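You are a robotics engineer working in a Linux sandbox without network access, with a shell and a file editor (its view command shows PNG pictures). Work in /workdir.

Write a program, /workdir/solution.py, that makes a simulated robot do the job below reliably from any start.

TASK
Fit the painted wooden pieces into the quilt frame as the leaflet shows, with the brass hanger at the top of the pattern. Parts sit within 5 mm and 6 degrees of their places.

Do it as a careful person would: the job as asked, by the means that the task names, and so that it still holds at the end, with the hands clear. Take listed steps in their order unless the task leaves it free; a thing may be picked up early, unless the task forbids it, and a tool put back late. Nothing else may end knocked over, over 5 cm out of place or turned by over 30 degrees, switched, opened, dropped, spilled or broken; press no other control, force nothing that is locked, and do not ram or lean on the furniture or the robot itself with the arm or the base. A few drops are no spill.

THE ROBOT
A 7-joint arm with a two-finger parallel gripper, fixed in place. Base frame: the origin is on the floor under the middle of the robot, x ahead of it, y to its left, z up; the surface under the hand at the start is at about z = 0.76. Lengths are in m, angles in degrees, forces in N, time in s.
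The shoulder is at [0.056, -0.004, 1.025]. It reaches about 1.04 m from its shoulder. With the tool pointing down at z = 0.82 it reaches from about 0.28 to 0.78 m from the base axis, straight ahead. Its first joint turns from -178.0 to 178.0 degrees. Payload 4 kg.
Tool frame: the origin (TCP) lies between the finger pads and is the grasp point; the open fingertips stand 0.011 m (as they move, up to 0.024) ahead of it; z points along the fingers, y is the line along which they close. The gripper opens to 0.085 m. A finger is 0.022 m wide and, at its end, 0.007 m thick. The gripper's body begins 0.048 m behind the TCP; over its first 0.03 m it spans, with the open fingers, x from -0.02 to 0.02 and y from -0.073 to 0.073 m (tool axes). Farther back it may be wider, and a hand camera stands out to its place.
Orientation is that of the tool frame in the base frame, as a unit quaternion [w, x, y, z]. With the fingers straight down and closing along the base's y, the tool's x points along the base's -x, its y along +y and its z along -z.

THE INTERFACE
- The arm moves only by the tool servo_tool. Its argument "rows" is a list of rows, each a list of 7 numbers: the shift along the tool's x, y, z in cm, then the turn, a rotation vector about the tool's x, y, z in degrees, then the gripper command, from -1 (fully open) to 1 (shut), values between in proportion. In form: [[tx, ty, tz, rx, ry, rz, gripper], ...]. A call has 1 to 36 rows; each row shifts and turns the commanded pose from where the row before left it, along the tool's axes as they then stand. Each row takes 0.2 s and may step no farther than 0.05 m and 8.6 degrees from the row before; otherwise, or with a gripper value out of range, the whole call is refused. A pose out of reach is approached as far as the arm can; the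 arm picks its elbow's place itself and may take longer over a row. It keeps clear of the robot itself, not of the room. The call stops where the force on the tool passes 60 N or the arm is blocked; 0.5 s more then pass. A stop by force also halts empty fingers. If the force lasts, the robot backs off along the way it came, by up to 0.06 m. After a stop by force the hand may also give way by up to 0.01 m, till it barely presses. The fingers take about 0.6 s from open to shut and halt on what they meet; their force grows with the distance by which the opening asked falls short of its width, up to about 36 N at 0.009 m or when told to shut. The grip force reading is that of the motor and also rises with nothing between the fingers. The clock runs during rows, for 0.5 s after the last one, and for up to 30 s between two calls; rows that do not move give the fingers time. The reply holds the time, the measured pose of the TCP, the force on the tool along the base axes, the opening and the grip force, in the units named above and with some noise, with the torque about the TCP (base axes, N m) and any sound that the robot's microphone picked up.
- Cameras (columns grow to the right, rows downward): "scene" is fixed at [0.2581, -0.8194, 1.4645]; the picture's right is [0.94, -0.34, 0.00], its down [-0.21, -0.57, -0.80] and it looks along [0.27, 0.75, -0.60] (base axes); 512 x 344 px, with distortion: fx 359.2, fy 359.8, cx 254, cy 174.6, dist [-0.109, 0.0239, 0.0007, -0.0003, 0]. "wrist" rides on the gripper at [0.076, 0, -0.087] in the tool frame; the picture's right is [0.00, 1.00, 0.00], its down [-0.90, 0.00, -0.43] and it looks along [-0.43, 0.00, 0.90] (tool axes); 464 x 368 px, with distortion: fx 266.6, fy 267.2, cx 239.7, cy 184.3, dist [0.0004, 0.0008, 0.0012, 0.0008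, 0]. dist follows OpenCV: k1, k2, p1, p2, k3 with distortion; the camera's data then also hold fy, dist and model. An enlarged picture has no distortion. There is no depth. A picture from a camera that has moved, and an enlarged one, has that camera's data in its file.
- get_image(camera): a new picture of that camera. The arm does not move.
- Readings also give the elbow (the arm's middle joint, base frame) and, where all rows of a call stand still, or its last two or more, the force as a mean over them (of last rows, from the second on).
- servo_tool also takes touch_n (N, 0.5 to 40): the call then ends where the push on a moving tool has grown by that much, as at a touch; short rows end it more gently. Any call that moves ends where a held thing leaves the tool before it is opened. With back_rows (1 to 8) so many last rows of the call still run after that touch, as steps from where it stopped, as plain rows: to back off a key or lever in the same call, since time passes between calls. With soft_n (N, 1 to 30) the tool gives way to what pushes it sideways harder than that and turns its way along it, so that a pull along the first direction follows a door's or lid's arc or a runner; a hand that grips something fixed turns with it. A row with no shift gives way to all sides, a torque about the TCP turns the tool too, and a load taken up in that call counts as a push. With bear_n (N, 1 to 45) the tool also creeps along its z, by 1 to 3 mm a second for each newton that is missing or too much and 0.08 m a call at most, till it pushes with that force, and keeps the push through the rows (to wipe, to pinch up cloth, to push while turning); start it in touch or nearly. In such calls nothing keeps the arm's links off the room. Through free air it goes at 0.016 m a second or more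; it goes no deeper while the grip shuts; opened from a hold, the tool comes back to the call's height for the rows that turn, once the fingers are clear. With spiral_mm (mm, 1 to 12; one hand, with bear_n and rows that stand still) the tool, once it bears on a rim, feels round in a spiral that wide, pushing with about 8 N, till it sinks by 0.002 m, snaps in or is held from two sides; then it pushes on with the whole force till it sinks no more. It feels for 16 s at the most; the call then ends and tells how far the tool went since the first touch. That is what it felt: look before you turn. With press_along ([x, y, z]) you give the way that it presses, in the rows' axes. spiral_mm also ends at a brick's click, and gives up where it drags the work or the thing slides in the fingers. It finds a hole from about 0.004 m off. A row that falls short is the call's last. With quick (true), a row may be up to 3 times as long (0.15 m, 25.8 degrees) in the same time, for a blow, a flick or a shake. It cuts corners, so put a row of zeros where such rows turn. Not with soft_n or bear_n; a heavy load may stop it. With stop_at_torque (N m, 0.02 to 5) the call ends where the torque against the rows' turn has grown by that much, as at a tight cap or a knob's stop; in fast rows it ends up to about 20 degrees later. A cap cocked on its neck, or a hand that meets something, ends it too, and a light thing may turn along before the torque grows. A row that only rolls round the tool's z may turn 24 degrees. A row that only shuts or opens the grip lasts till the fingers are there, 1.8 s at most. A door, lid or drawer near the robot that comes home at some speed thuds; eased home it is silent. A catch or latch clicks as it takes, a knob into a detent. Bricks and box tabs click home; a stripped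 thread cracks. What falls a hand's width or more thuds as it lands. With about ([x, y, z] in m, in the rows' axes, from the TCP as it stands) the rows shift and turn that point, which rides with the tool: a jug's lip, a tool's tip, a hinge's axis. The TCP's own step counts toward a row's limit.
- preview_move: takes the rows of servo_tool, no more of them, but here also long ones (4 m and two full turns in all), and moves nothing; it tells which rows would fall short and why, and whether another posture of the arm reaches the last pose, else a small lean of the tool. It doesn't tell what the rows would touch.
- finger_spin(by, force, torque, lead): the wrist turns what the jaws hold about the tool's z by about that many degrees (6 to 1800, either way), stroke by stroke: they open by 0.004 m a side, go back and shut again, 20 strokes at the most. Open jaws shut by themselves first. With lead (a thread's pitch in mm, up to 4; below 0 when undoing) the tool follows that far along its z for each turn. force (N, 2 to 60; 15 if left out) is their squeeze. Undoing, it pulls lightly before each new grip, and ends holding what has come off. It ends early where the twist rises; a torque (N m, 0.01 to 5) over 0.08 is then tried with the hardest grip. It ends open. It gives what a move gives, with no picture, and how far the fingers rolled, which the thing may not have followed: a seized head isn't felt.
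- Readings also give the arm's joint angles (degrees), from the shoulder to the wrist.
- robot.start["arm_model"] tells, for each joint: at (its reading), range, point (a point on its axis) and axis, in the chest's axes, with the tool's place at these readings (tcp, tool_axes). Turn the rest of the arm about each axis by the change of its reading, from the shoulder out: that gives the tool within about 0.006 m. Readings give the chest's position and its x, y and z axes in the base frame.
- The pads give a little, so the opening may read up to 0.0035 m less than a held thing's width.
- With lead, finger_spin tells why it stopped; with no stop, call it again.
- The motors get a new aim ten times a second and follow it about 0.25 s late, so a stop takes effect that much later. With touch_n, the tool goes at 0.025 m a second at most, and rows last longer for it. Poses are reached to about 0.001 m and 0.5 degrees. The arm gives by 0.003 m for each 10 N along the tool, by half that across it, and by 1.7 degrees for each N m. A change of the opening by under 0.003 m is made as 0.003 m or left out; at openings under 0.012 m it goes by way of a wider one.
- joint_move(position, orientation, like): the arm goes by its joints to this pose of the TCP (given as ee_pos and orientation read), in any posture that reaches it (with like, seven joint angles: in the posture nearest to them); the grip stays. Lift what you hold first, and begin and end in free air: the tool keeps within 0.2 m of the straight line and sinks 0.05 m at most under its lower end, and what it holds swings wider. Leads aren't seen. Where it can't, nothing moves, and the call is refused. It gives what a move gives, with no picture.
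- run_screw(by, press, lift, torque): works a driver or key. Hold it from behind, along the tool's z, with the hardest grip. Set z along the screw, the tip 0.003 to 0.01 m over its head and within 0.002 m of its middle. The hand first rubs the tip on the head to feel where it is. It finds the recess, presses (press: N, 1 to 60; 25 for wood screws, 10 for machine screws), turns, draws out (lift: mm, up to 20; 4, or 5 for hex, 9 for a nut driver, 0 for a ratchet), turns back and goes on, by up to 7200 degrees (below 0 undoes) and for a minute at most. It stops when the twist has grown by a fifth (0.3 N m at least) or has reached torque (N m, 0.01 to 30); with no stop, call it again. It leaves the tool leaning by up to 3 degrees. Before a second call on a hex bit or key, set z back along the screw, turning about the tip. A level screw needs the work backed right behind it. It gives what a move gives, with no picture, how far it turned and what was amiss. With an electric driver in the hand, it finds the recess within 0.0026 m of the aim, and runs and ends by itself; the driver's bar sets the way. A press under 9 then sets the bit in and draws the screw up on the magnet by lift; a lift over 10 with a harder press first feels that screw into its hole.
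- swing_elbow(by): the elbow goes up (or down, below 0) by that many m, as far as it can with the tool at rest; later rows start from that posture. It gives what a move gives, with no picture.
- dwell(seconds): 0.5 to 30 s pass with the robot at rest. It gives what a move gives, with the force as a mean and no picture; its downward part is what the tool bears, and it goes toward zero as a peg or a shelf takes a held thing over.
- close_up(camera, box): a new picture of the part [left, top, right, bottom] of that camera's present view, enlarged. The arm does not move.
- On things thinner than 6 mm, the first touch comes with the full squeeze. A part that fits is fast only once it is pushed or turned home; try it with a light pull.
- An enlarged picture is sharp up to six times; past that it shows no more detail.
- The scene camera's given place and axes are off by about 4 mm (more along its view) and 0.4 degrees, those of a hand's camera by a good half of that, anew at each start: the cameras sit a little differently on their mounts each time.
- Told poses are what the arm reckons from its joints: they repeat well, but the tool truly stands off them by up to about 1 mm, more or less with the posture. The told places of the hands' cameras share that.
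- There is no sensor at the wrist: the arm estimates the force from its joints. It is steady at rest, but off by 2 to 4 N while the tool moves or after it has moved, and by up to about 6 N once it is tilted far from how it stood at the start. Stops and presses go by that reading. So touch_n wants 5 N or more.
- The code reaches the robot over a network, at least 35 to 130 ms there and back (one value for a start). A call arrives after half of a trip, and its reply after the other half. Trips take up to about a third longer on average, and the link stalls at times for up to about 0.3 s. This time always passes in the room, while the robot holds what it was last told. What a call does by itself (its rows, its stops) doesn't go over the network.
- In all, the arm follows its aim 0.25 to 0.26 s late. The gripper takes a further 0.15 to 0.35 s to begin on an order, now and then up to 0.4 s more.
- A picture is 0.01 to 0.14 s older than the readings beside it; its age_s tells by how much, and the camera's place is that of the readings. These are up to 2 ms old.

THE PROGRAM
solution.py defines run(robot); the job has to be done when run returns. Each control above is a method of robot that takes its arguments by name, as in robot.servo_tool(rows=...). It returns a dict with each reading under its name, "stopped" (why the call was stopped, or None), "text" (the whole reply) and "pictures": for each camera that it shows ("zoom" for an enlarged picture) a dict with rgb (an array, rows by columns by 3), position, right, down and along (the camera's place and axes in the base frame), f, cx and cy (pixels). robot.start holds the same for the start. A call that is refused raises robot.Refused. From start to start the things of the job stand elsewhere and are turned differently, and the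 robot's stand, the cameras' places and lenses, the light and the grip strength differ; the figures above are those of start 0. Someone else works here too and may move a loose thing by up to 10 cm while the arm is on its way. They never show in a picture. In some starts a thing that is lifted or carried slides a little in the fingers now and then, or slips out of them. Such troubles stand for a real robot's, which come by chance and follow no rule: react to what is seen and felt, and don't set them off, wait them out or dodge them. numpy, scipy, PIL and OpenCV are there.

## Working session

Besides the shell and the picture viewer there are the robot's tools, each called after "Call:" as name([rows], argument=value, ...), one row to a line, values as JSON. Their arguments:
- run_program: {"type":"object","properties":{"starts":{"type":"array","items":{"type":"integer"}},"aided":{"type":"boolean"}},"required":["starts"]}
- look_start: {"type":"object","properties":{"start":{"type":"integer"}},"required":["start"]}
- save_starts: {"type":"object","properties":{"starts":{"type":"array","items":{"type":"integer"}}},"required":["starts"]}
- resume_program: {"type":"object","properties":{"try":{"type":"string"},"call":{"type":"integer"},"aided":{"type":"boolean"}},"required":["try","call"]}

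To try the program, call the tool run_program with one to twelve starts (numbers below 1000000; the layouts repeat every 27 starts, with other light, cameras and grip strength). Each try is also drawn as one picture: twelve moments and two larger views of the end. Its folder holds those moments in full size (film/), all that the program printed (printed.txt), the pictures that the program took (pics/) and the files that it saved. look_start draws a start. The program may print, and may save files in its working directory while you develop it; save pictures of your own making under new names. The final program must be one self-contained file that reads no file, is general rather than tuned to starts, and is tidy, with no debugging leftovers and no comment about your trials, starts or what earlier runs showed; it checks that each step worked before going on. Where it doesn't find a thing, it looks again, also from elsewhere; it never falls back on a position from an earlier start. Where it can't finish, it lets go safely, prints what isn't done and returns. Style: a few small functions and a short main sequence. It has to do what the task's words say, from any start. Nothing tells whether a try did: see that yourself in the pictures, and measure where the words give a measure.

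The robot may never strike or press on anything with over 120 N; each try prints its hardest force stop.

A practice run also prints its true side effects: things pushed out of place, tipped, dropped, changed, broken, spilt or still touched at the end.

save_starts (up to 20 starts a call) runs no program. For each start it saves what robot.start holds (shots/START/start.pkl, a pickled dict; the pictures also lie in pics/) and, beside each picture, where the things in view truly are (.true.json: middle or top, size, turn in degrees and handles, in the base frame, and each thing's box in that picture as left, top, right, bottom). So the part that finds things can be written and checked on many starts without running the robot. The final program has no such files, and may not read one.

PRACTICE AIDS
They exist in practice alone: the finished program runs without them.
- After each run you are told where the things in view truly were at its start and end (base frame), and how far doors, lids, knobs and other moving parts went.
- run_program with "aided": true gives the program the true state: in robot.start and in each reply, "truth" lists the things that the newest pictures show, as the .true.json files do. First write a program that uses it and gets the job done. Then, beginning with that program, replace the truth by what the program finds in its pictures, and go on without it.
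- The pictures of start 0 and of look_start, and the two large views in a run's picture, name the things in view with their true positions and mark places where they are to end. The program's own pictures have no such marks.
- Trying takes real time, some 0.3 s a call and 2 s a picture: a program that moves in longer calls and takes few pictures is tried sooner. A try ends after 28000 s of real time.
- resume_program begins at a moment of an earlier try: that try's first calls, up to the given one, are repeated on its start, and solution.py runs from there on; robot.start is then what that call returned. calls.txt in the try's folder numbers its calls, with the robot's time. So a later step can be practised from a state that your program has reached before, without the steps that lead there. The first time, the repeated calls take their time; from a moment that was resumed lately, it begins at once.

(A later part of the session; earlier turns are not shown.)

Call:
run_program(starts=[168,182,165,162,163,167,175,185,172,164,179,184], aided=false)

```text
start 168: the program ran to its end; ended at 910 s after 554 calls; force stops 0; side effects: none; picture: runs/024_start168/film.png
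truly, at the start (base frame, m): red center block middle [0.79, -0.348, 0.773], turned 111.0 degrees; short yellow strip middle [0.768, 0.425, 0.773], turned 10.0 degrees; long yellow strip middle [0.648, -0.16, 0.787], turned -34.0 degrees; short teal strip middle [0.441, 0.447, 0.783], turned 139.0 degrees; long teal strip middle [0.606, -0.252, 0.787], turned -84.0 degrees; short orange strip middle [0.454, -0.251, 0.77], turned -42.0 degrees; long orange strip middle [0.552, -0.16, 0.782], turned 9.0 degrees; short blue strip middle [0.547, -0.245, 0.782], turned -84.0 degrees; long blue strip middle [0.709, -0.124, 0.782], turned -84.0 degrees; short cream strip middle [0.661, -0.306, 0.779], turned 103.0 degrees; long cream strip middle [0.62, 0.439, 0.779], turned 6.0 degrees; short brown strip middle [0.776, -0.168, 0.779], turned -85.0 degrees; long brown strip middle [0.551, 0.38, 0.779], turned 6.0 degrees; quilt frame middle [0.61, 0.235, 0.783], turned -84.0 degrees; grey project board middle [0.619, 0.065, 0.766], turned -84.0 degrees
truly, at the end (base frame, m): red center block middle [0.593, 0.234, 0.809], turned -84.0 degrees; short yellow strip middle [0.619, 0.238, 0.804], turned -174.0 degrees; long yellow strip middle [0.606, 0.208, 0.804], turned 6.0 degrees; short teal strip middle [0.566, 0.219, 0.804], turned -84.0 degrees; long teal strip middle [0.588, 0.261, 0.804], turned 6.0 degrees; short orange strip middle [0.645, 0.239, 0.799], turned 96.0 degrees; long orange strip middle [0.61, 0.183, 0.799], turned 6.0 degrees; short blue strip middle [0.541, 0.216, 0.799], turned 96.0 degrees; long blue strip middle [0.586, 0.286, 0.799], turned 6.0 degrees; short cream strip middle [0.67, 0.242, 0.796], turned -84.0 degrees; long cream strip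 middle [0.613, 0.157, 0.796], turned 6.0 degrees; short brown strip middle [0.516, 0.213, 0.796], turned 96.0 degrees; long brown strip middle [0.583, 0.312, 0.796], turned 6.0 degrees; quilt frame middle [0.609, 0.236, 0.783], turned -84.0 degrees; grey project board middle [0.619, 0.065, 0.766], turned -84.0 degrees; leaflet middle [0.867, 0.198, 0.893], turned -84.0 degrees
truly, parts that move: coin tube rack slides from 0 (shut) to 40 (open) mm: -0 at the start, -0 to -0 on the way, -0 at the end; coin sorter crank turns from 0 (shut) to 360 (open) degrees: -0 at the start, -0 to -0 on the way, -0 at the end; stapler arm turns from 0 (shut) to 12 (open) degrees: -0 at the start, -0 to -0 on the way, -0 at the end
All pieces are in place.

start 182: the program ran to its end; ended at 854 s after 542 calls; force stops 0; side effects: none; picture: runs/024_start182/film.png
truly, at the start (base frame, m): red center block middle [0.82, -0.275, 0.773], turned -10.0 degrees; short yellow strip middle [0.672, 0.438, 0.787], turned 5.0 degrees; long yellow strip middle [0.693, -0.208, 0.787], turned -85.0 degrees; short teal strip middle [0.388, 0.484, 0.775], turned 23.0 degrees; long teal strip middle [0.583, -0.2, 0.787], turned -97.0 degrees; short orange strip middle [0.506, -0.073, 0.782], turned -85.0 degrees; long orange strip middle [0.603, -0.032, 0.782], turned -123.0 degrees; short blue strip middle [0.42, -0.19, 0.77], turned 55.0 degrees; long blue strip middle [0.681, -0.081, 0.782], turned -85.0 degrees; short cream strip middle [0.637, -0.187, 0.779], turned 100.0 degrees; long cream strip middle [0.551, 0.525, 0.767], turned -175.0 degrees; short brown strip middle [0.736, -0.086, 0.779], turned -85.0 degrees; long brown strip middle [0.532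, 0.425, 0.779], turned 5.0 degrees; grey project board middle [0.595, 0.11, 0.766], turned -85.0 degrees; quilt frame middle [0.589, 0.28, 0.783], turned -85.0 degrees
truly, at the end (base frame, m): red center block middle [0.571, 0.279, 0.809], turned 95.0 degrees; short yellow strip middle [0.598, 0.282, 0.804], turned 95.0 degrees; long yellow strip middle [0.585, 0.253, 0.804], turned 5.0 degrees; short teal strip middle [0.545, 0.264, 0.804], turned 95.0 degrees; long teal strip middle [0.567, 0.306, 0.804], turned 5.0 degrees; short orange strip middle [0.623, 0.282, 0.799], turned 95.0 degrees; long orange strip middle [0.588, 0.227, 0.799], turned -175.0 degrees; short blue strip middle [0.519, 0.262, 0.799], turned 95.0 degrees; long blue strip middle [0.565, 0.331, 0.799], turned 5.0 degrees; short cream strip middle [0.649, 0.285, 0.796], turned -85.0 degrees; long cream strip middle [0.591, 0.202, 0.796], turned -175.0 degrees; short brown strip middle [0.494, 0.259, 0.796], turned 95.0 degrees; long brown strip middle [0.563, 0.357, 0.796], turned 5.0 degrees; quilt frame middle [0.588, 0.28, 0.783], turned -85.0 degrees; grey project board middle [0.595, 0.11, 0.766], turned -85.0 degrees; leaflet middle [0.862, 0.241, 0.893], turned -85.0 degrees
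truly, parts that move: coin tube rack slides from 0 (shut) to 40 (open) mm: -0 at the start, -0 to -0 on the way, -0 at the end; coin sorter crank turns from 0 (shut) to 360 (open) degrees: -0 at the start, -0 to -0 on the way, -0 at the end; top right desk drawer slides from 0 (shut) to 297 (open) mm: 0 at the start, 0 to 0 on the way, 0 at the end
All pieces are in place.

start 165: the program ran to its end; ended at 1080 s after 668 calls; force stops 0; side effects: none; picture: runs/024_start165/film.png
truly, at the start (base frame, m): red center block middle [0.388, -0.544, 0.792], turned -86.0 degrees; short yellow strip middle [0.818, -0.285, 0.773], turned 48.0 degrees; long yellow strip middle [0.314, -0.73, 0.787], turned -129.0 degrees; short teal strip middle [0.657, -0.017, 0.775], turned -17.0 degrees; long teal strip middle [0.254, -0.796, 0.773], turned 153.0 degrees; short orange strip middle [0.272, -0.504, 0.782], turned -129.0 degrees; long orange strip middle [0.136, -0.657, 0.782], turned -91.0 degrees; short blue strip middle [0.164, -0.515, 0.77], turned 42.0 degrees; long blue strip middle [0.393, -0.631, 0.782], turned -129.0 degrees; short cream strip middle [0.312, -0.639, 0.779], turned -129.0 degrees; long cream strip middle [0.726, -0.169, 0.779], turned -39.0 degrees; short brown strip middle [0.429, -0.672, 0.779], turned -129.0 degrees; long brown strip middle [0.636, -0.162, 0.779], turned -39.0 degrees; folded booklet middle [0.823, 0.091, 0.761], turned -34.0 degrees; teal t-shirt middle [0.72, 0.313, 0.791], its own corners (two of the hem, then the upper outer ends) [[0.688, 0.324, 0.769], [0.704, 0.303, 0.761], [0.712, 0.21, 0.761], [0.761, 0.408, 0.762]], the middle of its top edge [0.764, 0.299, 0.762], 21% lying open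; quilt frame middle [0.576, -0.306, 0.783], turned -129.0 degrees
truly, at the end (base frame, m): red center block middle [0.563, -0.295, 0.809], turned -39.0 degrees; short yellow strip middle [0.584, -0.312, 0.804], turned 142.0 degrees; long yellow strip middle [0.554, -0.324, 0.804], turned -38.0 degrees; short teal strip middle [0.534, -0.288, 0.804], turned 52.0 degrees; long teal strip middle [0.578, -0.273, 0.804], turned -39.0 degrees; short orange strip middle [0.603, -0.329, 0.799], turned 52.0 degrees; long orange strip middle [0.539, -0.344, 0.799], turned -38.0 degrees; short blue strip middle [0.514, -0.272, 0.799], turned -128.0 degrees; long blue strip middle [0.595, -0.253, 0.799], turned -38.0 degrees; short cream strip middle [0.624, -0.344, 0.796], turned 52.0 degrees; long cream strip middle [0.523, -0.364, 0.796], turned -38.0 degrees; short brown strip middle [0.493, -0.256, 0.796], turned 52.0 degrees; long brown strip middle [0.611, -0.234, 0.796], turned -38.0 degrees; quilt frame middle [0.576, -0.306, 0.783], turned -128.0 degrees; grey project board middle [0.463, -0.434, 0.766], turned -129.0 degrees; leaflet middle [0.731, -0.513, 0.893], turned -129.0 degrees
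truly, parts that move: coin tube rack slides from 0 (shut) to 40 (open) mm: -0 at the start, -0 to -0 on the way, -0 at the end; stapler arm turns from 0 (shut) to 12 (open) degrees: -0 at the start, -0 to -0 on the way, -0 at the end; coin sorter crank turns from 0 (shut) to 360 (open) degrees: -0 at the start, -0 to -0 on the way, -0 at the end; top right desk drawer slides from 0 (shut) to 297 (open) mm: 0 at the start, 0 to 0 on the way, 0 at the end
long teal strip: it has slipped out of the fingers
long teal strip: it has slipped out of the fingers
long yellow strip: it has slipped out of the fingers
All pieces are in place.

start 162: the program ran to its end; ended at 772 s after 512 calls; force stops 0; side effects: none; picture: runs/024_start162/film.png
truly, at the start (base frame, m): red center block middle [0.694, -0.437, 0.773], turned -9.0 degrees; short yellow strip middle [0.734, 0.306, 0.787], turned -5.0 degrees; long yellow strip middle [0.557, -0.154, 0.787], turned 143.0 degrees; short teal strip middle [0.444, 0.404, 0.775], turned -76.0 degrees; long teal strip middle [0.644, -0.328, 0.787], turned -90.0 degrees; short orange strip middle [0.481, -0.168, 0.782], turned -95.0 degrees; long orange strip middle [0.454, -0.375, 0.782], turned -131.0 degrees; short blue strip middle [0.398, -0.245, 0.773], turned 83.0 degrees; long blue strip middle [0.652, -0.207, 0.782], turned -95.0 degrees; short cream strip middle [0.589, -0.259, 0.779], turned -95.0 degrees; long cream strip middle [0.673, 0.362, 0.779], turned -5.0 degrees; short brown strip middle [0.705, -0.221, 0.779], turned -95.0 degrees; long brown strip middle [0.594, 0.318, 0.779], turned -5.0 degrees; quilt frame middle [0.624, 0.165, 0.783], turned -95.0 degrees
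truly, at the end (base frame, m): red center block middle [0.607, 0.167, 0.809], turned 175.0 degrees; short yellow strip middle [0.634, 0.164, 0.804], turned 85.0 degrees; long yellow strip middle [0.616, 0.138, 0.804], turned 175.0 degrees; short teal strip middle [0.579, 0.157, 0.804], turned -95.0 degrees; long teal strip middle [0.608, 0.194, 0.804], turned -5.0 degrees; short orange strip middle [0.659, 0.161, 0.799], turned 85.0 degrees; long orange strip middle [0.616, 0.113, 0.799], turned -5.0 degrees; short blue strip middle [0.553, 0.158, 0.799], turned -95.0 degrees; long blue strip middle [0.611, 0.219, 0.799], turned -5.0 degrees; short cream strip middle [0.685, 0.159, 0.796], turned 85.0 degrees; long cream strip middle [0.613, 0.087, 0.796], turned -5.0 degrees; short brown strip middle [0.528, 0.161, 0.796], turned 85.0 degrees; long brown strip middle [0.613, 0.245, 0.796], turned -5.0 degrees; quilt frame middle [0.624, 0.165, 0.783], turned -95.0 degrees; grey project board middle [0.601, -0.004, 0.766], turned -95.0 degrees; leaflet middle [0.892, 0.112, 0.893], turned -92.0 degrees
truly, parts that move: coin tube rack slides from 0 (shut) to 40 (open) mm: -0 at the start, -0 to -0 on the way, -0 at the end; stapler arm turns from 0 (shut) to 12 (open) degrees: -0 at the start, -0 to -0 on the way, -0 at the end; coin sorter crank turns from 0 (shut) to 360 (open) degrees: -0 at the start, -0 to -0 on the way, -0 at the end; top right desk drawer slides from 0 (shut) to 297 (open) mm: 0 at the start, 0 to 0 on the way, 0 at the end
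All pieces are in place.

start 163: the program ran to its end; ended at 1109 s after 747 calls; force stops 0; side effects: none; picture: runs/024_start163/film.png
truly, at the start (base frame, m): red center block middle [0.524, -0.209, 0.792], turned 142.0 degrees; short yellow strip middle [0.728, 0.491, 0.787], turned 0.0 degrees; long yellow strip middle [0.667, -0.228, 0.783], turned -142.0 degrees; short teal strip middle [0.452, 0.452, 0.782], turned 37.0 degrees; long teal strip middle [0.762, -0.187, 0.787], turned 64.0 degrees; short orange strip middle [0.434, -0.017, 0.77], turned -61.0 degrees; long orange strip middle [0.574, -0.016, 0.782], turned -90.0 degrees; short blue strip middle [0.439, -0.11, 0.778], turned -159.0 degrees; long blue strip middle [0.69, -0.027, 0.782], turned -90.0 degrees; short cream strip middle [0.632, -0.084, 0.779], turned -90.0 degrees; long cream strip middle [0.663, 0.542, 0.779], turned 0.0 degrees; short brown strip middle [0.744, -0.037, 0.779], turned -90.0 degrees; long brown strip middle [0.588, 0.491, 0.779], turned 0.0 degrees; grey project board middle [0.622, 0.171, 0.766], turned -90.0 degrees
truly, at the end (base frame, m): red center block middle [0.614, 0.341, 0.809], turned 180.0 degrees; short yellow strip middle [0.641, 0.342, 0.804], turned 90.0 degrees; long yellow strip middle [0.626, 0.314, 0.804], turned -180.0 degrees; short teal strip middle [0.586, 0.33, 0.804], turned 90.0 degrees; long teal strip middle [0.613, 0.368, 0.804], turned 0.0 degrees; short orange strip middle [0.666, 0.34, 0.799], turned 90.0 degrees; long orange strip middle [0.626, 0.288, 0.799], turned 0.0 degrees; short blue strip middle [0.561, 0.328, 0.799], turned -90.0 degrees; long blue strip middle [0.613, 0.394,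 0.799], turned 0.0 degrees; short cream strip middle [0.692, 0.342, 0.796], turned 90.0 degrees; long cream strip middle [0.626, 0.263, 0.796], turned 0.0 degrees; short brown strip middle [0.535, 0.328, 0.796], turned 90.0 degrees; long brown strip middle [0.613, 0.42, 0.796], turned 0.0 degrees; quilt frame middle [0.63, 0.341, 0.783], turned -90.0 degrees; grey project board middle [0.622, 0.171, 0.766], turned -90.0 degrees; leaflet middle [0.902, 0.3, 0.893], turned -91.0 degrees
truly, parts that move: coin tube rack slides from 0 (shut) to 40 (open) mm: -0 at the start, -0 to -0 on the way, -0 at the end; coin sorter crank turns from 0 (shut) to 360 (open) degrees: -0 at the start, -0 to -0 on the way, -0 at the end; stapler arm turns from 0 (shut) to 12 (open) degrees: -0 at the start, -0 to -0 on the way, -0 at the end
long blue strip: it has slipped out of the fingers
long blue strip: it has slipped out of the fingers
short blue strip: it has slid in the fingers
long teal strip: it has slipped out of the fingers
All pieces are in place.

start 167: the program ran to its end; ended at 991 s after 636 calls; force stops 0; side effects: none; picture: runs/024_start167/film.png
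truly, at the start (base frame, m): red center block middle [0.831, -0.384, 0.773], turned 101.0 degrees; short yellow strip middle [0.801, 0.38, 0.787], turned 179.0 degrees; long yellow strip middle [0.703, -0.325, 0.787], turned -92.0 degrees; short teal strip middle [0.527, 0.426, 0.775], turned 22.0 degrees; long teal strip middle [0.595, -0.37, 0.787], turned 155.0 degrees; short orange strip middle [0.533, -0.169, 0.782], turned -92.0 degrees; long orange strip middle [0.622, -0.162, 0.782], turned -53.0 degrees; short blue strip middle [0.444, -0.228, 0.777], turned 141.0 degrees; long blue strip middle [0.706, -0.198, 0.782], turned -92.0 degrees; short cream strip middle [0.572, -0.295, 0.779], turned 6.0 degrees; long cream strip middle [0.618, 0.369, 0.779], turned 174.0 degrees; short brown strip middle [0.76, -0.209, 0.779], turned -92.0 degrees; long brown strip middle [0.617, 0.323, 0.779], turned -2.0 degrees; grey project board middle [0.643, 0.002, 0.766], turned -92.0 degrees; quilt frame middle [0.656, 0.172, 0.783], turned -92.0 degrees
truly, at the end (base frame, m): red center block middle [0.639, 0.173, 0.809], turned 88.0 degrees; short yellow strip middle [0.666, 0.172, 0.804], turned 88.0 degrees; long yellow strip middle [0.649, 0.145, 0.804], turned -2.0 degrees; short teal strip middle [0.611, 0.161, 0.804], turned 88.0 degrees; long teal strip middle [0.638, 0.2, 0.804], turned 178.0 degrees; short orange strip middle [0.691, 0.17, 0.799], turned 88.0 degrees; long orange strip middle [0.649, 0.12, 0.799], turned -2.0 degrees; short blue strip middle [0.586, 0.162, 0.799], turned -92.0 degrees; long blue strip middle [0.639, 0.225, 0.799], turned -2.0 degrees; short cream strip middle [0.717, 0.17, 0.796], turned 88.0 degrees; long cream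 strip middle [0.649, 0.094, 0.796], turned 178.0 degrees; short brown strip middle [0.56, 0.162, 0.796], turned 88.0 degrees; long brown strip middle [0.641, 0.251, 0.796], turned -2.0 degrees; quilt frame middle [0.656, 0.172, 0.783], turned -92.0 degrees; grey project board middle [0.643, 0.002, 0.766], turned -91.0 degrees; leaflet middle [0.918, 0.109, 0.893], turned -91.0 degrees
truly, parts that move: coin tube rack slides from 0 (shut) to 40 (open) mm: -0 at the start, -0 to -0 on the way, -0 at the end; coin sorter crank turns from 0 (shut) to 360 (open) degrees: -0 at the start, -0 to -0 on the way, -0 at the end; top right desk drawer slides from 0 (shut) to 297 (open) mm: 0 at the start, 0 to 0 on the way, 0 at the end; stapler arm turns from 0 (shut) to 12 (open) degrees: -0 at the start, -0 to -0 on the way, -0 at the end
short brown strip: it has slipped out of the fingers
long cream strip: it has slipped out of the fingers
short yellow strip: it has slipped out of the fingers
red center block: it has slipped out of the fingers
All pieces are in place.

start 175: the program ran to its end; ended at 1107 s after 706 calls; force stops 0; side effects: none; picture: runs/024_start175/film.png
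truly, at the start (base frame, m): red center block middle [0.791, -0.322, 0.773], turned -96.0 degrees; short yellow strip middle [0.764, 0.51, 0.773], turned -174.0 degrees; long yellow strip middle [0.549, -0.268, 0.787], turned -44.0 degrees; short teal strip middle [0.438, 0.348, 0.781], turned -36.0 degrees; long teal strip middle [0.424, -0.268, 0.773], turned 116.0 degrees; short orange strip middle [0.468, -0.101, 0.782], turned 39.0 degrees; long orange strip middle [0.563, -0.101, 0.782], turned -91.0 degrees; short blue strip middle [0.51, -0.188, 0.782], turned -3.0 degrees; long blue strip middle [0.688, -0.07, 0.782], turned -88.0 degrees; short cream strip middle [0.633, -0.085, 0.779], turned -78.0 degrees; long cream strip middle [0.657, 0.457, 0.779], turned -1.0 degrees; short brown strip middle [0.732, -0.123, 0.779], turned -91.0 degrees; long brown strip middle [0.581, 0.406, 0.779], turned -1.0 degrees; quilt frame middle [0.623, 0.256, 0.783], turned -91.0 degrees
truly, at the end (base frame, m): red center block middle [0.606, 0.257, 0.809], turned 90.0 degrees; short yellow strip middle [0.633, 0.256, 0.804], turned 89.0 degrees; long yellow strip middle [0.617, 0.23, 0.804], turned 0.0 degrees; short teal strip middle [0.578, 0.245, 0.804], turned -90.0 degrees; long teal strip middle [0.605, 0.284, 0.804], turned 180.0 degrees; short orange strip middle [0.658, 0.255, 0.799], turned 90.0 degrees; long orange strip middle [0.617, 0.204, 0.799], turned 0.0 degrees; short blue strip middle [0.553, 0.245, 0.799], turned 90.0 degrees; long blue strip middle [0.605, 0.309, 0.799], turned 0.0 degrees; short cream strip middle [0.684, 0.255, 0.796], turned 90.0 degrees; long cream strip middle [0.617, 0.178, 0.796], turned 0.0 degrees; short brown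 strip middle [0.527, 0.245, 0.796], turned 90.0 degrees; long brown strip middle [0.606, 0.335, 0.796], turned 0.0 degrees; quilt frame middle [0.623, 0.256, 0.783], turned -90.0 degrees; grey project board middle [0.612, 0.086, 0.766], turned -91.0 degrees; leaflet middle [0.907, 0.194, 0.893], turned -91.0 degrees
truly, parts that move: coin tube rack slides from 0 (shut) to 40 (open) mm: -0 at the start, -0 to -0 on the way, -0 at the end; coin sorter crank turns from 0 (shut) to 360 (open) degrees: -0 at the start, -0 to -0 on the way, -0 at the end; stapler arm turns from 0 (shut) to 12 (open) degrees: -0 at the start, -0 to -0 on the way, -0 at the end
long blue strip: it has slipped out of the fingers
short blue strip: it has slipped out of the fingers
long teal strip: it has slipped out of the fingers
long teal strip: stopped in row 7: the held thing left the tool; the commanded pose is now the measured one
long teal strip: it has slipped out of the fingers
red center block: it no longer lies where it was seen
All pieces are in place.

start 185: the program ran to its end; ended at 976 s after 678 calls; force stops 0; side effects: none; picture: runs/024_start185/film.png
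truly, at the start (base frame, m): red center block middle [0.778, -0.449, 0.773], turned -113.0 degrees; short yellow strip middle [0.768, 0.238, 0.787], turned -7.0 degrees; long yellow strip middle [0.688, -0.477, 0.783], turned 62.0 degrees; short teal strip middle [0.488, 0.297, 0.775], turned 15.0 degrees; long teal strip middle [0.403, -0.375, 0.773], turned -97.0 degrees; short orange strip middle [0.419, -0.225, 0.777], turned -26.0 degrees; long orange strip middle [0.557, -0.248, 0.782], turned -97.0 degrees; short blue strip middle [0.487, -0.354, 0.782], turned -97.0 degrees; long blue strip middle [0.66, -0.338, 0.782], turned -85.0 degrees; short cream strip middle [0.607, -0.322, 0.779], turned -97.0 degrees; long cream strip middle [0.709, 0.296, 0.779], turned -7.0 degrees; short brown strip middle [0.724, -0.288, 0.779], turned -97.0 degrees; long brown strip middle [0.629, 0.254, 0.779], turned -7.0 degrees; quilt frame middle [0.655, 0.1, 0.783], turned -97.0 degrees
truly, at the end (base frame, m): red center block middle [0.638, 0.102, 0.809], turned 173.0 degrees; short yellow strip middle [0.664, 0.1, 0.804], turned 83.0 degrees; long yellow strip middle [0.645, 0.075, 0.804], turned 173.0 degrees; short teal strip middle [0.609, 0.094, 0.804], turned 83.0 degrees; long teal strip middle [0.639, 0.13, 0.804], turned 173.0 degrees; short orange strip middle [0.689, 0.096, 0.799], turned 83.0 degrees; long orange strip middle [0.644, 0.049, 0.799], turned -7.0 degrees; short blue strip middle [0.583, 0.096, 0.799], turned 83.0 degrees; long blue strip middle [0.643, 0.155, 0.799], turned -7.0 degrees; short cream strip middle [0.715, 0.093, 0.796], turned 83.0 degrees; long cream strip middle [0.641, 0.023, 0.796], turned -7.0 degrees; short brown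 strip middle [0.558, 0.099, 0.796], turned 83.0 degrees; long brown strip middle [0.646, 0.181, 0.796], turned -7.0 degrees; quilt frame middle [0.654, 0.101, 0.783], turned -97.0 degrees; grey project board middle [0.626, -0.067, 0.766], turned -97.0 degrees; leaflet middle [0.906, 0.013, 0.893], turned -94.0 degrees
truly, parts that move: coin tube rack slides from 0 (shut) to 40 (open) mm: -0 at the start, -0 to -0 on the way, -0 at the end; coin sorter crank turns from 0 (shut) to 360 (open) degrees: -0 at the start, -0 to -0 on the way, -0 at the end
long brown strip: it has slipped out of the fingers
long cream strip: it has slipped out of the fingers
short orange strip: it has slipped out of the fingers
All pieces are in place.

start 172: the program ran to its end; ended at 860 s after 570 calls; force stops 0; side effects: none; picture: runs/024_start172/film.png
truly, at the start (base frame, m): red center block middle [0.714, -0.247, 0.792], turned -171.0 degrees; short yellow strip middle [0.793, 0.388, 0.787], turned -3.0 degrees; long yellow strip middle [0.655, -0.074, 0.787], turned 88.0 degrees; short teal strip middle [0.504, 0.422, 0.775], turned -23.0 degrees; long teal strip middle [0.624, -0.295, 0.787], turned 144.0 degrees; short orange strip middle [0.485, -0.087, 0.778], turned -129.0 degrees; long orange strip middle [0.608, -0.109, 0.782], turned -93.0 degrees; short blue strip middle [0.509, -0.224, 0.782], turned -84.0 degrees; long blue strip middle [0.723, -0.127, 0.782], turned -93.0 degrees; short cream strip middle [0.662, -0.18, 0.779], turned -93.0 degrees; long cream strip middle [0.795, 0.463, 0.776], turned -14.0 degrees; short brown strip middle [0.777, -0.14, 0.779], turned -93.0 degrees; long brown strip middle [0.653, 0.396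, 0.779], turned -3.0 degrees; grey project board middle [0.668, 0.075, 0.766], turned -93.0 degrees
truly, at the end (base frame, m): red center block middle [0.669, 0.246, 0.809], turned -93.0 degrees; short yellow strip middle [0.696, 0.245, 0.804], turned 87.0 degrees; long yellow strip middle [0.679, 0.218, 0.804], turned 176.0 degrees; short teal strip middle [0.641, 0.235, 0.804], turned 87.0 degrees; long teal strip middle [0.669, 0.273, 0.804], turned 177.0 degrees; short orange strip middle [0.722, 0.241, 0.799], turned -93.0 degrees; long orange strip middle [0.678, 0.192, 0.799], turned -3.0 degrees; short blue strip middle [0.616, 0.236, 0.799], turned 87.0 degrees; long blue strip middle [0.671, 0.298, 0.799], turned -3.0 degrees; short cream strip middle [0.747, 0.24, 0.796], turned 87.0 degrees; long cream strip middle [0.677, 0.166, 0.796], turned -3.0 degrees; short brown strip middle [0.59, 0.238, 0.796], turned -93.0 degrees; long brown strip middle [0.673, 0.324, 0.796], turned -3.0 degrees; quilt frame middle [0.686, 0.244, 0.783], turned -93.0 degrees; grey project board middle [0.667, 0.075, 0.766], turned -93.0 degrees; leaflet middle [0.96, 0.181, 0.893], turned -96.0 degrees
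truly, parts that move: coin tube rack slides from 0 (shut) to 40 (open) mm: -0 at the start, -0 to -0 on the way, -0 at the end; coin sorter crank turns from 0 (shut) to 360 (open) degrees: -0 at the start, -0 to -0 on the way, -0 at the end; stapler arm turns from 0 (shut) to 12 (open) degrees: -0 at the start, -0 to -0 on the way, -0 at the end
long teal strip: it no longer lies where it was seen
All pieces are in place.

start 164: the program ran to its end; ended at 875 s after 575 calls; force stops 0; side effects: none; picture: runs/024_start164/film.png
truly, at the start (base frame, m): red center block middle [0.688, -0.17, 0.792], turned -22.0 degrees; short yellow strip middle [0.741, 0.578, 0.773], turned -170.0 degrees; long yellow strip middle [0.641, -0.265, 0.773], turned -16.0 degrees; short teal strip middle [0.499, 0.589, 0.775], turned 93.0 degrees; long teal strip middle [0.536, -0.228, 0.787], turned 85.0 degrees; short orange strip middle [0.486, -0.059, 0.782], turned 8.0 degrees; long orange strip middle [0.552, -0.031, 0.782], turned -90.0 degrees; short blue strip middle [0.471, -0.128, 0.782], turned 157.0 degrees; long blue strip middle [0.668, -0.043, 0.782], turned -90.0 degrees; short cream strip middle [0.606, -0.123, 0.779], turned 77.0 degrees; long cream strip middle [0.644, 0.526, 0.779], turned 0.0 degrees; short brown strip middle [0.722, -0.053, 0.779], turned -90.0 degrees; long brown strip middle [0.569, 0.476, 0.779], turned 0.0 degrees; expired member card middle [0.563, -0.379, 0.76], turned -85.0 degrees; blunt pencil middle [0.49, -0.44, 0.764], turned -90.0 degrees; blunt pencil middle [0.468, -0.44, 0.764], turned -91.0 degrees
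truly, at the end (base frame, m): red center block middle [0.594, 0.326, 0.809], turned 0.0 degrees; short yellow strip middle [0.621, 0.326, 0.804], turned -90.0 degrees; long yellow strip middle [0.605, 0.299, 0.804], turned 180.0 degrees; short teal strip middle [0.566, 0.314, 0.804], turned 90.0 degrees; long teal strip middle [0.593, 0.353, 0.804], turned 180.0 degrees; short orange strip middle [0.646, 0.325, 0.799], turned 90.0 degrees; long orange strip middle [0.606, 0.273, 0.799], turned 0.0 degrees; short blue strip middle [0.541, 0.314, 0.799], turned -90.0 degrees; long blue strip middle [0.593, 0.379, 0.799], turned 0.0 degrees; short cream strip middle [0.672, 0.325, 0.796], turned 90.0 degrees; long cream strip middle [0.606, 0.248, 0.796], turned 0.0 degrees; short brown strip middle [0.515, 0.314, 0.796], turned 90.0 degrees; long brown strip middle [0.594, 0.404, 0.796], turned 0.0 degrees; quilt frame middle [0.61, 0.326, 0.783], turned -90.0 degrees; grey project board middle [0.601, 0.156, 0.766], turned -90.0 degrees; leaflet middle [0.88, 0.287, 0.893], turned -88.0 degrees
truly, parts that move: coin tube rack slides from 0 (shut) to 40 (open) mm: -0 at the start, -0 to -0 on the way, -0 at the end; stapler arm turns from 0 (shut) to 12 (open) degrees: -0 at the start, -0 to -0 on the way, -0 at the end; coin sorter crank turns from 0 (shut) to 360 (open) degrees: -0 at the start, -0 to -0 on the way, -0 at the end
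red center block: it no longer lies where it was seen
All pieces are in place.

start 179: the program ran to its end; ended at 801 s after 537 calls; force stops 0; side effects: none; picture: runs/024_start179/film.png
truly, at the start (base frame, m): red center block middle [0.756, -0.409, 0.773], turned -1.0 degrees; short yellow strip middle [0.843, 0.319, 0.773], turned 72.0 degrees; long yellow strip middle [0.637, -0.368, 0.787], turned 101.0 degrees; short teal strip middle [0.448, 0.29, 0.775], turned -40.0 degrees; long teal strip middle [0.552, -0.358, 0.787], turned -92.0 degrees; short orange strip middle [0.423, -0.24, 0.778], turned -80.0 degrees; long orange strip middle [0.543, -0.202, 0.782], turned -96.0 degrees; short blue strip middle [0.473, -0.309, 0.782], turned -96.0 degrees; long blue strip middle [0.657, -0.226, 0.782], turned -96.0 degrees; short cream strip middle [0.606, -0.158, 0.779], turned -101.0 degrees; long cream strip middle [0.694, 0.342, 0.779], turned -6.0 degrees; short brown strip middle [0.71, -0.242, 0.779], turned -96.0 degrees; long brown strip middle [0.614, 0.3, 0.779], turned -6.0 degrees; grey project board middle [0.612, -0.022, 0.766], turned -96.0 degrees; quilt frame middle [0.64, 0.146, 0.783], turned -96.0 degrees
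truly, at the end (base frame, m): red center block middle [0.623, 0.148, 0.809], turned 84.0 degrees; short yellow strip middle [0.649, 0.144, 0.804], turned -6.0 degrees; long yellow strip middle [0.631, 0.12, 0.804], turned 174.0 degrees; short teal strip middle [0.594, 0.14, 0.804], turned 84.0 degrees; long teal strip middle [0.624, 0.176, 0.804], turned -6.0 degrees; short orange strip middle [0.675, 0.142, 0.799], turned 84.0 degrees; long orange strip middle [0.629, 0.095, 0.799], turned -6.0 degrees; short blue strip middle [0.569, 0.142, 0.799], turned 84.0 degrees; long blue strip middle [0.628, 0.201, 0.799], turned -6.0 degrees; short cream strip middle [0.7, 0.139, 0.796], turned 84.0 degrees; long cream strip middle [0.626, 0.069, 0.796], turned -6.0 degrees; short brown strip middle [0.543, 0.145, 0.796], turned 84.0 degrees; long brown strip middle [0.631, 0.226, 0.796], turned -6.0 degrees; quilt frame middle [0.639, 0.147, 0.783], turned -96.0 degrees; grey project board middle [0.612, -0.022, 0.766], turned -96.0 degrees; leaflet middle [0.888, 0.056, 0.893], turned -95.0 degrees
truly, parts that move: coin tube rack slides from 0 (shut) to 40 (open) mm: -0 at the start, -0 to -0 on the way, -0 at the end; coin sorter crank turns from 0 (shut) to 360 (open) degrees: -0 at the start, -0 to -0 on the way, -0 at the end; stapler arm turns from 0 (shut) to 12 (open) degrees: -0 at the start, -0 to -0 on the way, -0 at the end
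All pieces are in place.

start 184: the program ran to its end; ended at 834 s after 564 calls; force stops 0; side effects: none; picture: runs/024_start184/film.png
truly, at the start (base frame, m): red center block middle [0.657, -0.286, 0.792], turned -104.0 degrees; short yellow strip middle [0.828, 0.422, 0.773], turned 46.0 degrees; long yellow strip middle [0.598, -0.334, 0.787], turned -90.0 degrees; short teal strip middle [0.45, 0.396, 0.773], turned -115.0 degrees; long teal strip middle [0.534, -0.325, 0.787], turned -86.0 degrees; short orange strip middle [0.395, -0.111, 0.77], turned 2.0 degrees; long orange strip middle [0.538, -0.131, 0.782], turned -96.0 degrees; short blue strip middle [0.413, -0.223, 0.78], turned 117.0 degrees; long blue strip middle [0.664, -0.118, 0.782], turned -92.0 degrees; short cream strip middle [0.588, -0.205, 0.779], turned -96.0 degrees; long cream strip middle [0.69, 0.414, 0.779], turned -6.0 degrees; short brown strip middle [0.705, -0.171, 0.779], turned -96.0 degrees; long brown strip middle [0.609, 0.371, 0.779], turned -6.0 degrees; grey project board middle [0.607, 0.05, 0.766], turned -96.0 degrees; quilt frame middle [0.635, 0.218, 0.783], turned -96.0 degrees; coin tube rack middle [0.774, -0.166, 0.804], slid to -0.0 (shut 0.0, open 0.04)
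truly, at the end (base frame, m): red center block middle [0.619, 0.219, 0.809], turned -97.0 degrees; short yellow strip middle [0.645, 0.217, 0.804], turned -7.0 degrees; long yellow strip middle [0.626, 0.191, 0.804], turned -7.0 degrees; short teal strip middle [0.59, 0.211, 0.804], turned 83.0 degrees; long teal strip middle [0.62, 0.247, 0.804], turned -7.0 degrees; short orange strip middle [0.67, 0.213, 0.799], turned 83.0 degrees; long orange strip middle [0.624, 0.166, 0.799], turned -7.0 degrees; short blue strip middle [0.564, 0.214, 0.799], turned -97.0 degrees; long blue strip middle [0.623, 0.272, 0.799], turned -7.0 degrees; short cream strip middle [0.696, 0.21, 0.796], turned 83.0 degrees; long cream strip middle [0.621, 0.14, 0.796], turned -7.0 degrees; short brown strip middle [0.539, 0.216, 0.796], turned 83.0 degrees; long brown strip middle [0.627, 0.298, 0.796], turned -7.0 degrees; quilt frame middle [0.635, 0.218, 0.783], turned -97.0 degrees; grey project board middle [0.607, 0.05, 0.766], turned -96.0 degrees; leaflet middle [0.877, 0.125, 0.893], turned -96.0 degrees
truly, parts that move: coin tube rack slides from 0 (shut) to 40 (open) mm: -0 at the start, -0 to -0 on the way, -0 at the end; coin sorter crank turns from 0 (shut) to 360 (open) degrees: -0 at the start, -0 to -0 on the way, -0 at the end; stapler arm turns from 0 (shut) to 12 (open) degrees: -0 at the start, -0 to -0 on the way, -0 at the end; top right desk drawer slides from 0 (shut) to 297 (open) mm: 0 at the start, 0 to 0 on the way, 0 at the end
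All pieces are in place.
```

```bash
cd /workdir && ls runs | tail -15 && cmp solution.py runs/024_start168/solution.py && echo same; cat dev/measure.py; ls runs/024_start168 runs/024_start168/film
```

```text
023_start23
023_start3
023_start5
024_start162
024_start163
024_start164
024_start165
024_start167
024_start168
024_start172
024_start175
024_start179
024_start182
024_start184
024_start185
same
import numpy as np,sys
# order as in the run replies: red, Syel, Lyel, Steal, Lteal, Sor, Lor, Sblue, Lblue, Scream, Lcream, Sbrown, Lbrown, frame
P=[((0,0),40,None),((1,0),31,None),((.5,-1),31,0),((-1,-.5),31,90),((0,1),31,0),((2,0),21,90),((.5,-2),21,0),((-2,-.5),21,90),((0,2),21,0),((3,0),14,90),((.5,-3),14,0),((-3,-.5),14,90),((0,3),14,0)]
for line in sys.stdin:
    if not line.strip(): continue
    s,rest=line.split(':'); a=np.array(rest.replace(';',' ').split(),float).reshape(14,4)
    h=np.radians(a[13,3]+90); X=np.array([np.cos(h),np.sin(h)]); Y=np.array([-X[1],X[0]]); c=a[13,:2]-17.3*X
    e=[];d=[]
    for (m,H,y),r in zip(P,a):
        w=np.r_[c+26*(m[0]*X+m[1]*Y),789+H/2]; e.append(np.linalg.norm(r[:3]-w))
        per=90 if y is None else 180; d.append(abs((r[3]-np.degrees(h)-(y or 0)+per/2)%per-per/2))
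    print(s,'worst %.1f mm, %.0f deg'%(max(e),max(d)))
runs/024_start168:
calls.txt
film
film.png
pics
printed.txt
solution.py

runs/024_start168/film:
00_0s.png
01_31s.png
02_88s.png
03_115s.png
04_164s.png
05_206s.png
06_289s.png
07_361s.png
08_496s.png
09_612s.png
10_861s.png
11_910s.png
```

```bash
cd /workdir && cat > /tmp/r24.txt <<'EOF'
168: 593 234 809 -84; 619 238 804 -174; 606 208 804 6; 566 219 804 -84; 588 261 804 6; 645 239 799 96; 610 183 799 6; 541 216 799 96; 586 286 799 6; 670 242 796 -84; 613 157 796 6; 516 213 796 96; 583 312 796 6; 609 236 783 -84
182: 571 279 809 95; 598 282 804 95; 585 253 804 5; 545 264 804 95; 567 306 804 5; 623 282 799 95; 588 227 799 -175; 519 262 799 95; 565 331 799 5; 649 285 796 -85; 591 202 796 -175; 494 259 796 95; 563 357 796 5; 588 280 783 -85
165: 563 -295 809 -39; 584 -312 804 142; 554 -324 804 -38; 534 -288 804 52; 578 -273 804 -39; 603 -329 799 52; 539 -344 799 -38; 514 -272 799 -128; 595 -253 799 -38; 624 -344 796 52; 523 -364 796 -38; 493 -256 796 52; 611 -234 796 -38; 576 -306 783 -128
162: 607 167 809 175; 634 164 804 85; 616 138 804 175; 579 157 804 -95; 608 194 804 -5; 659 161 799 85; 616 113 799 -5; 553 158 799 -95; 611 219 799 -5; 685 159 796 85; 613 87 796 -5; 528 161 796 85; 613 245 796 -5; 624 165 783 -95
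163: 614 341 809 180; 641 342 804 90; 626 314 804 -180; 586 330 804 90; 613 368 804 0; 666 340 799 90; 626 288 799 0; 561 328 799 -90; 613 394 799 0; 692 342 796 90; 626 263 796 0; 535 328 796 90; 613 420 796 0; 630 341 783 -90
167: 639 173 809 88; 666 172 804 88; 649 145 804 -2; 611 161 804 88; 638 200 804 178; 691 170 799 88; 649 120 799 -2; 586 162 799 -92; 639 225 799 -2; 717 170 796 88; 649 94 796 178; 560 162 796 88; 641 251 796 -2; 656 172 783 -92
175: 606 257 809 90; 633 256 804 89; 617 230 804 0; 578 245 804 -90; 605 284 804 180; 658 255 799 90; 617 204 799 0; 553 245 799 90; 605 309 799 0; 684 255 796 90; 617 178 796 0; 527 245 796 90; 606 335 796 0; 623 256 783 -90
185: 638 102 809 173; 664 100 804 83; 645 75 804 173; 609 94 804 83; 639 130 804 173; 689 96 799 83; 644 49 799 -7; 583 96 799 83; 643 155 799 -7; 715 93 796 83; 641 23 796 -7; 558 99 796 83; 646 181 796 -7; 654 101 783 -97
172: 669 246 809 -93; 696 245 804 87; 679 218 804 176; 641 235 804 87; 669 273 804 177; 722 241 799 -93; 678 192 799 -3; 616 236 799 87; 671 298 799 -3; 747 240 796 87; 677 166 796 -3; 590 238 796 -93; 673 324 796 -3; 686 244 783 -93
164: 594 326 809 0; 621 326 804 -90; 605 299 804 180; 566 314 804 90; 593 353 804 180; 646 325 799 90; 606 273 799 0; 541 314 799 -90; 593 379 799 0; 672 325 796 90; 606 248 796 0; 515 314 796 90; 594 404 796 0; 610 326 783 -90
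179: 623 148 809 84; 649 144 804 -6; 631 120 804 174; 594 140 804 84; 624 176 804 -6; 675 142 799 84; 629 95 799 -6; 569 142 799 84; 628 201 799 -6; 700 139 796 84; 626 69 796 -6; 543 145 796 84; 631 226 796 -6; 639 147 783 -96
184: 619 219 809 -97; 645 217 804 -7; 626 191 804 -7; 590 211 804 83; 620 247 804 -7; 670 213 799 83; 624 166 799 -7; 564 214 799 -97; 623 272 799 -7; 696 210 796 83; 621 140 796 -7; 539 216 796 83; 627 298 796 -7; 635 218 783 -97
EOF
python3 dev/measure.py < /tmp/r24.txt
```

```text
168 worst 2.3 mm, 0 deg
182 worst 2.3 mm, 0 deg
165 worst 2.7 mm, 1 deg
162 worst 2.1 mm, 0 deg
163 worst 2.6 mm, 0 deg
167 worst 2.2 mm, 0 deg
175 worst 2.7 mm, 1 deg
185 worst 1.8 mm, 0 deg
172 worst 2.4 mm, 1 deg
164 worst 2.4 mm, 0 deg
179 worst 2.5 mm, 0 deg
184 worst 2.4 mm, 0 deg
```

View /workdir/runs/024_start167/film.png

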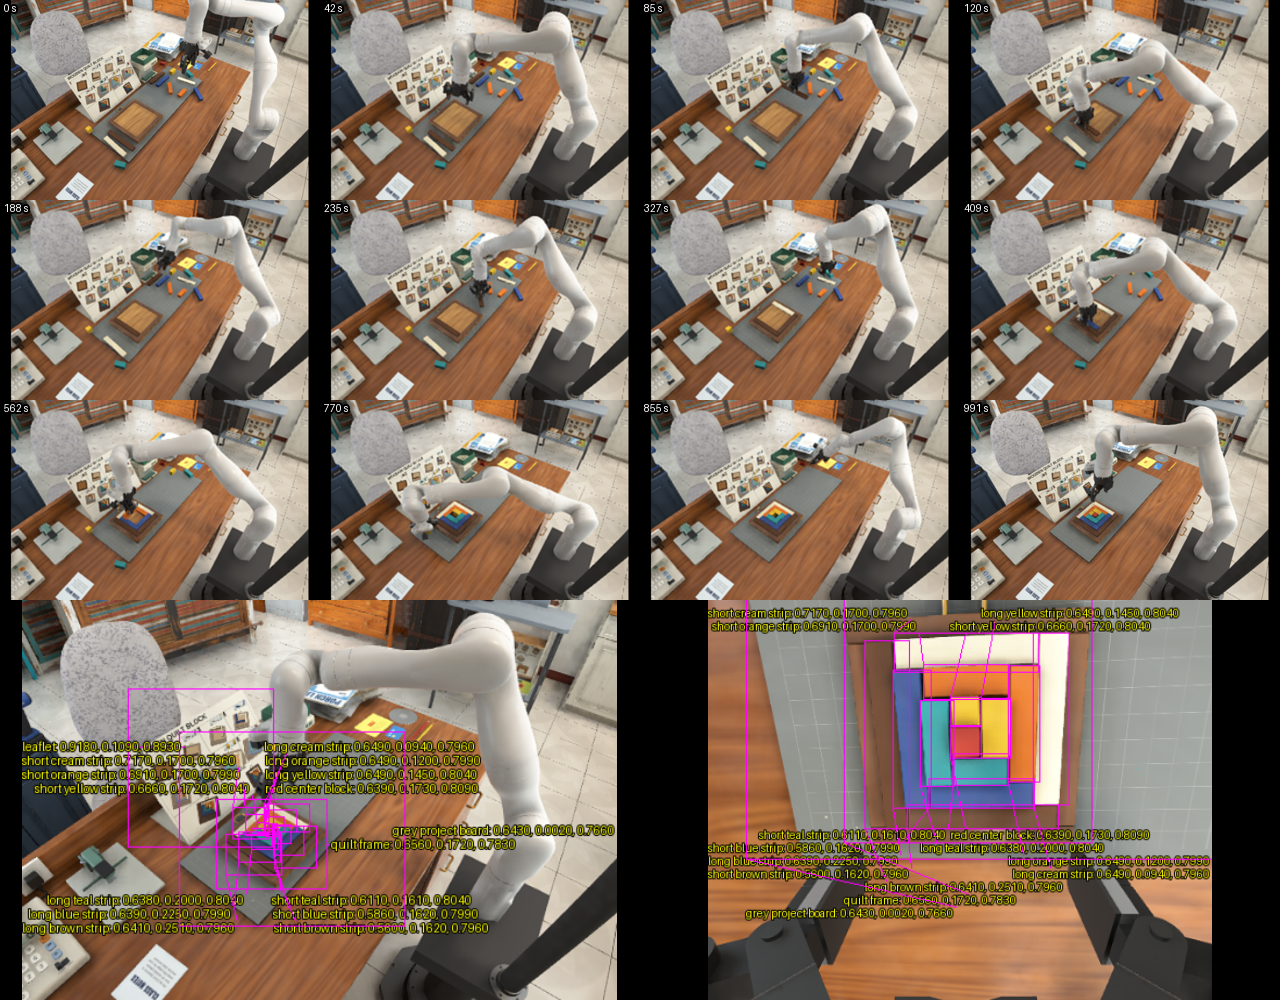

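```bash
cd /workdir && for d in runs/024_*; do echo "$d: $(tail -1 $d/printed.txt)"; done; grep -nE "open\(|imread|imwrite|pickle|truth|np\.load|np\.save" solution.py; grep -niE "#.*(start [0-9]|trial|run [0-9]|debug)" solution.py; python3 -m py_compile solution.py && echo compiled
```

```text
runs/024_start162: All pieces are in place.
runs/024_start163: All pieces are in place.
runs/024_start164: All pieces are in place.
runs/024_start165: All pieces are in place.
runs/024_start167: All pieces are in place.
runs/024_start168: All pieces are in place.
runs/024_start172: All pieces are in place.
runs/024_start175: All pieces are in place.
runs/024_start179: All pieces are in place.
runs/024_start182: All pieces are in place.
runs/024_start184: All pieces are in place.
runs/024_start185: All pieces are in place.
compiled
```

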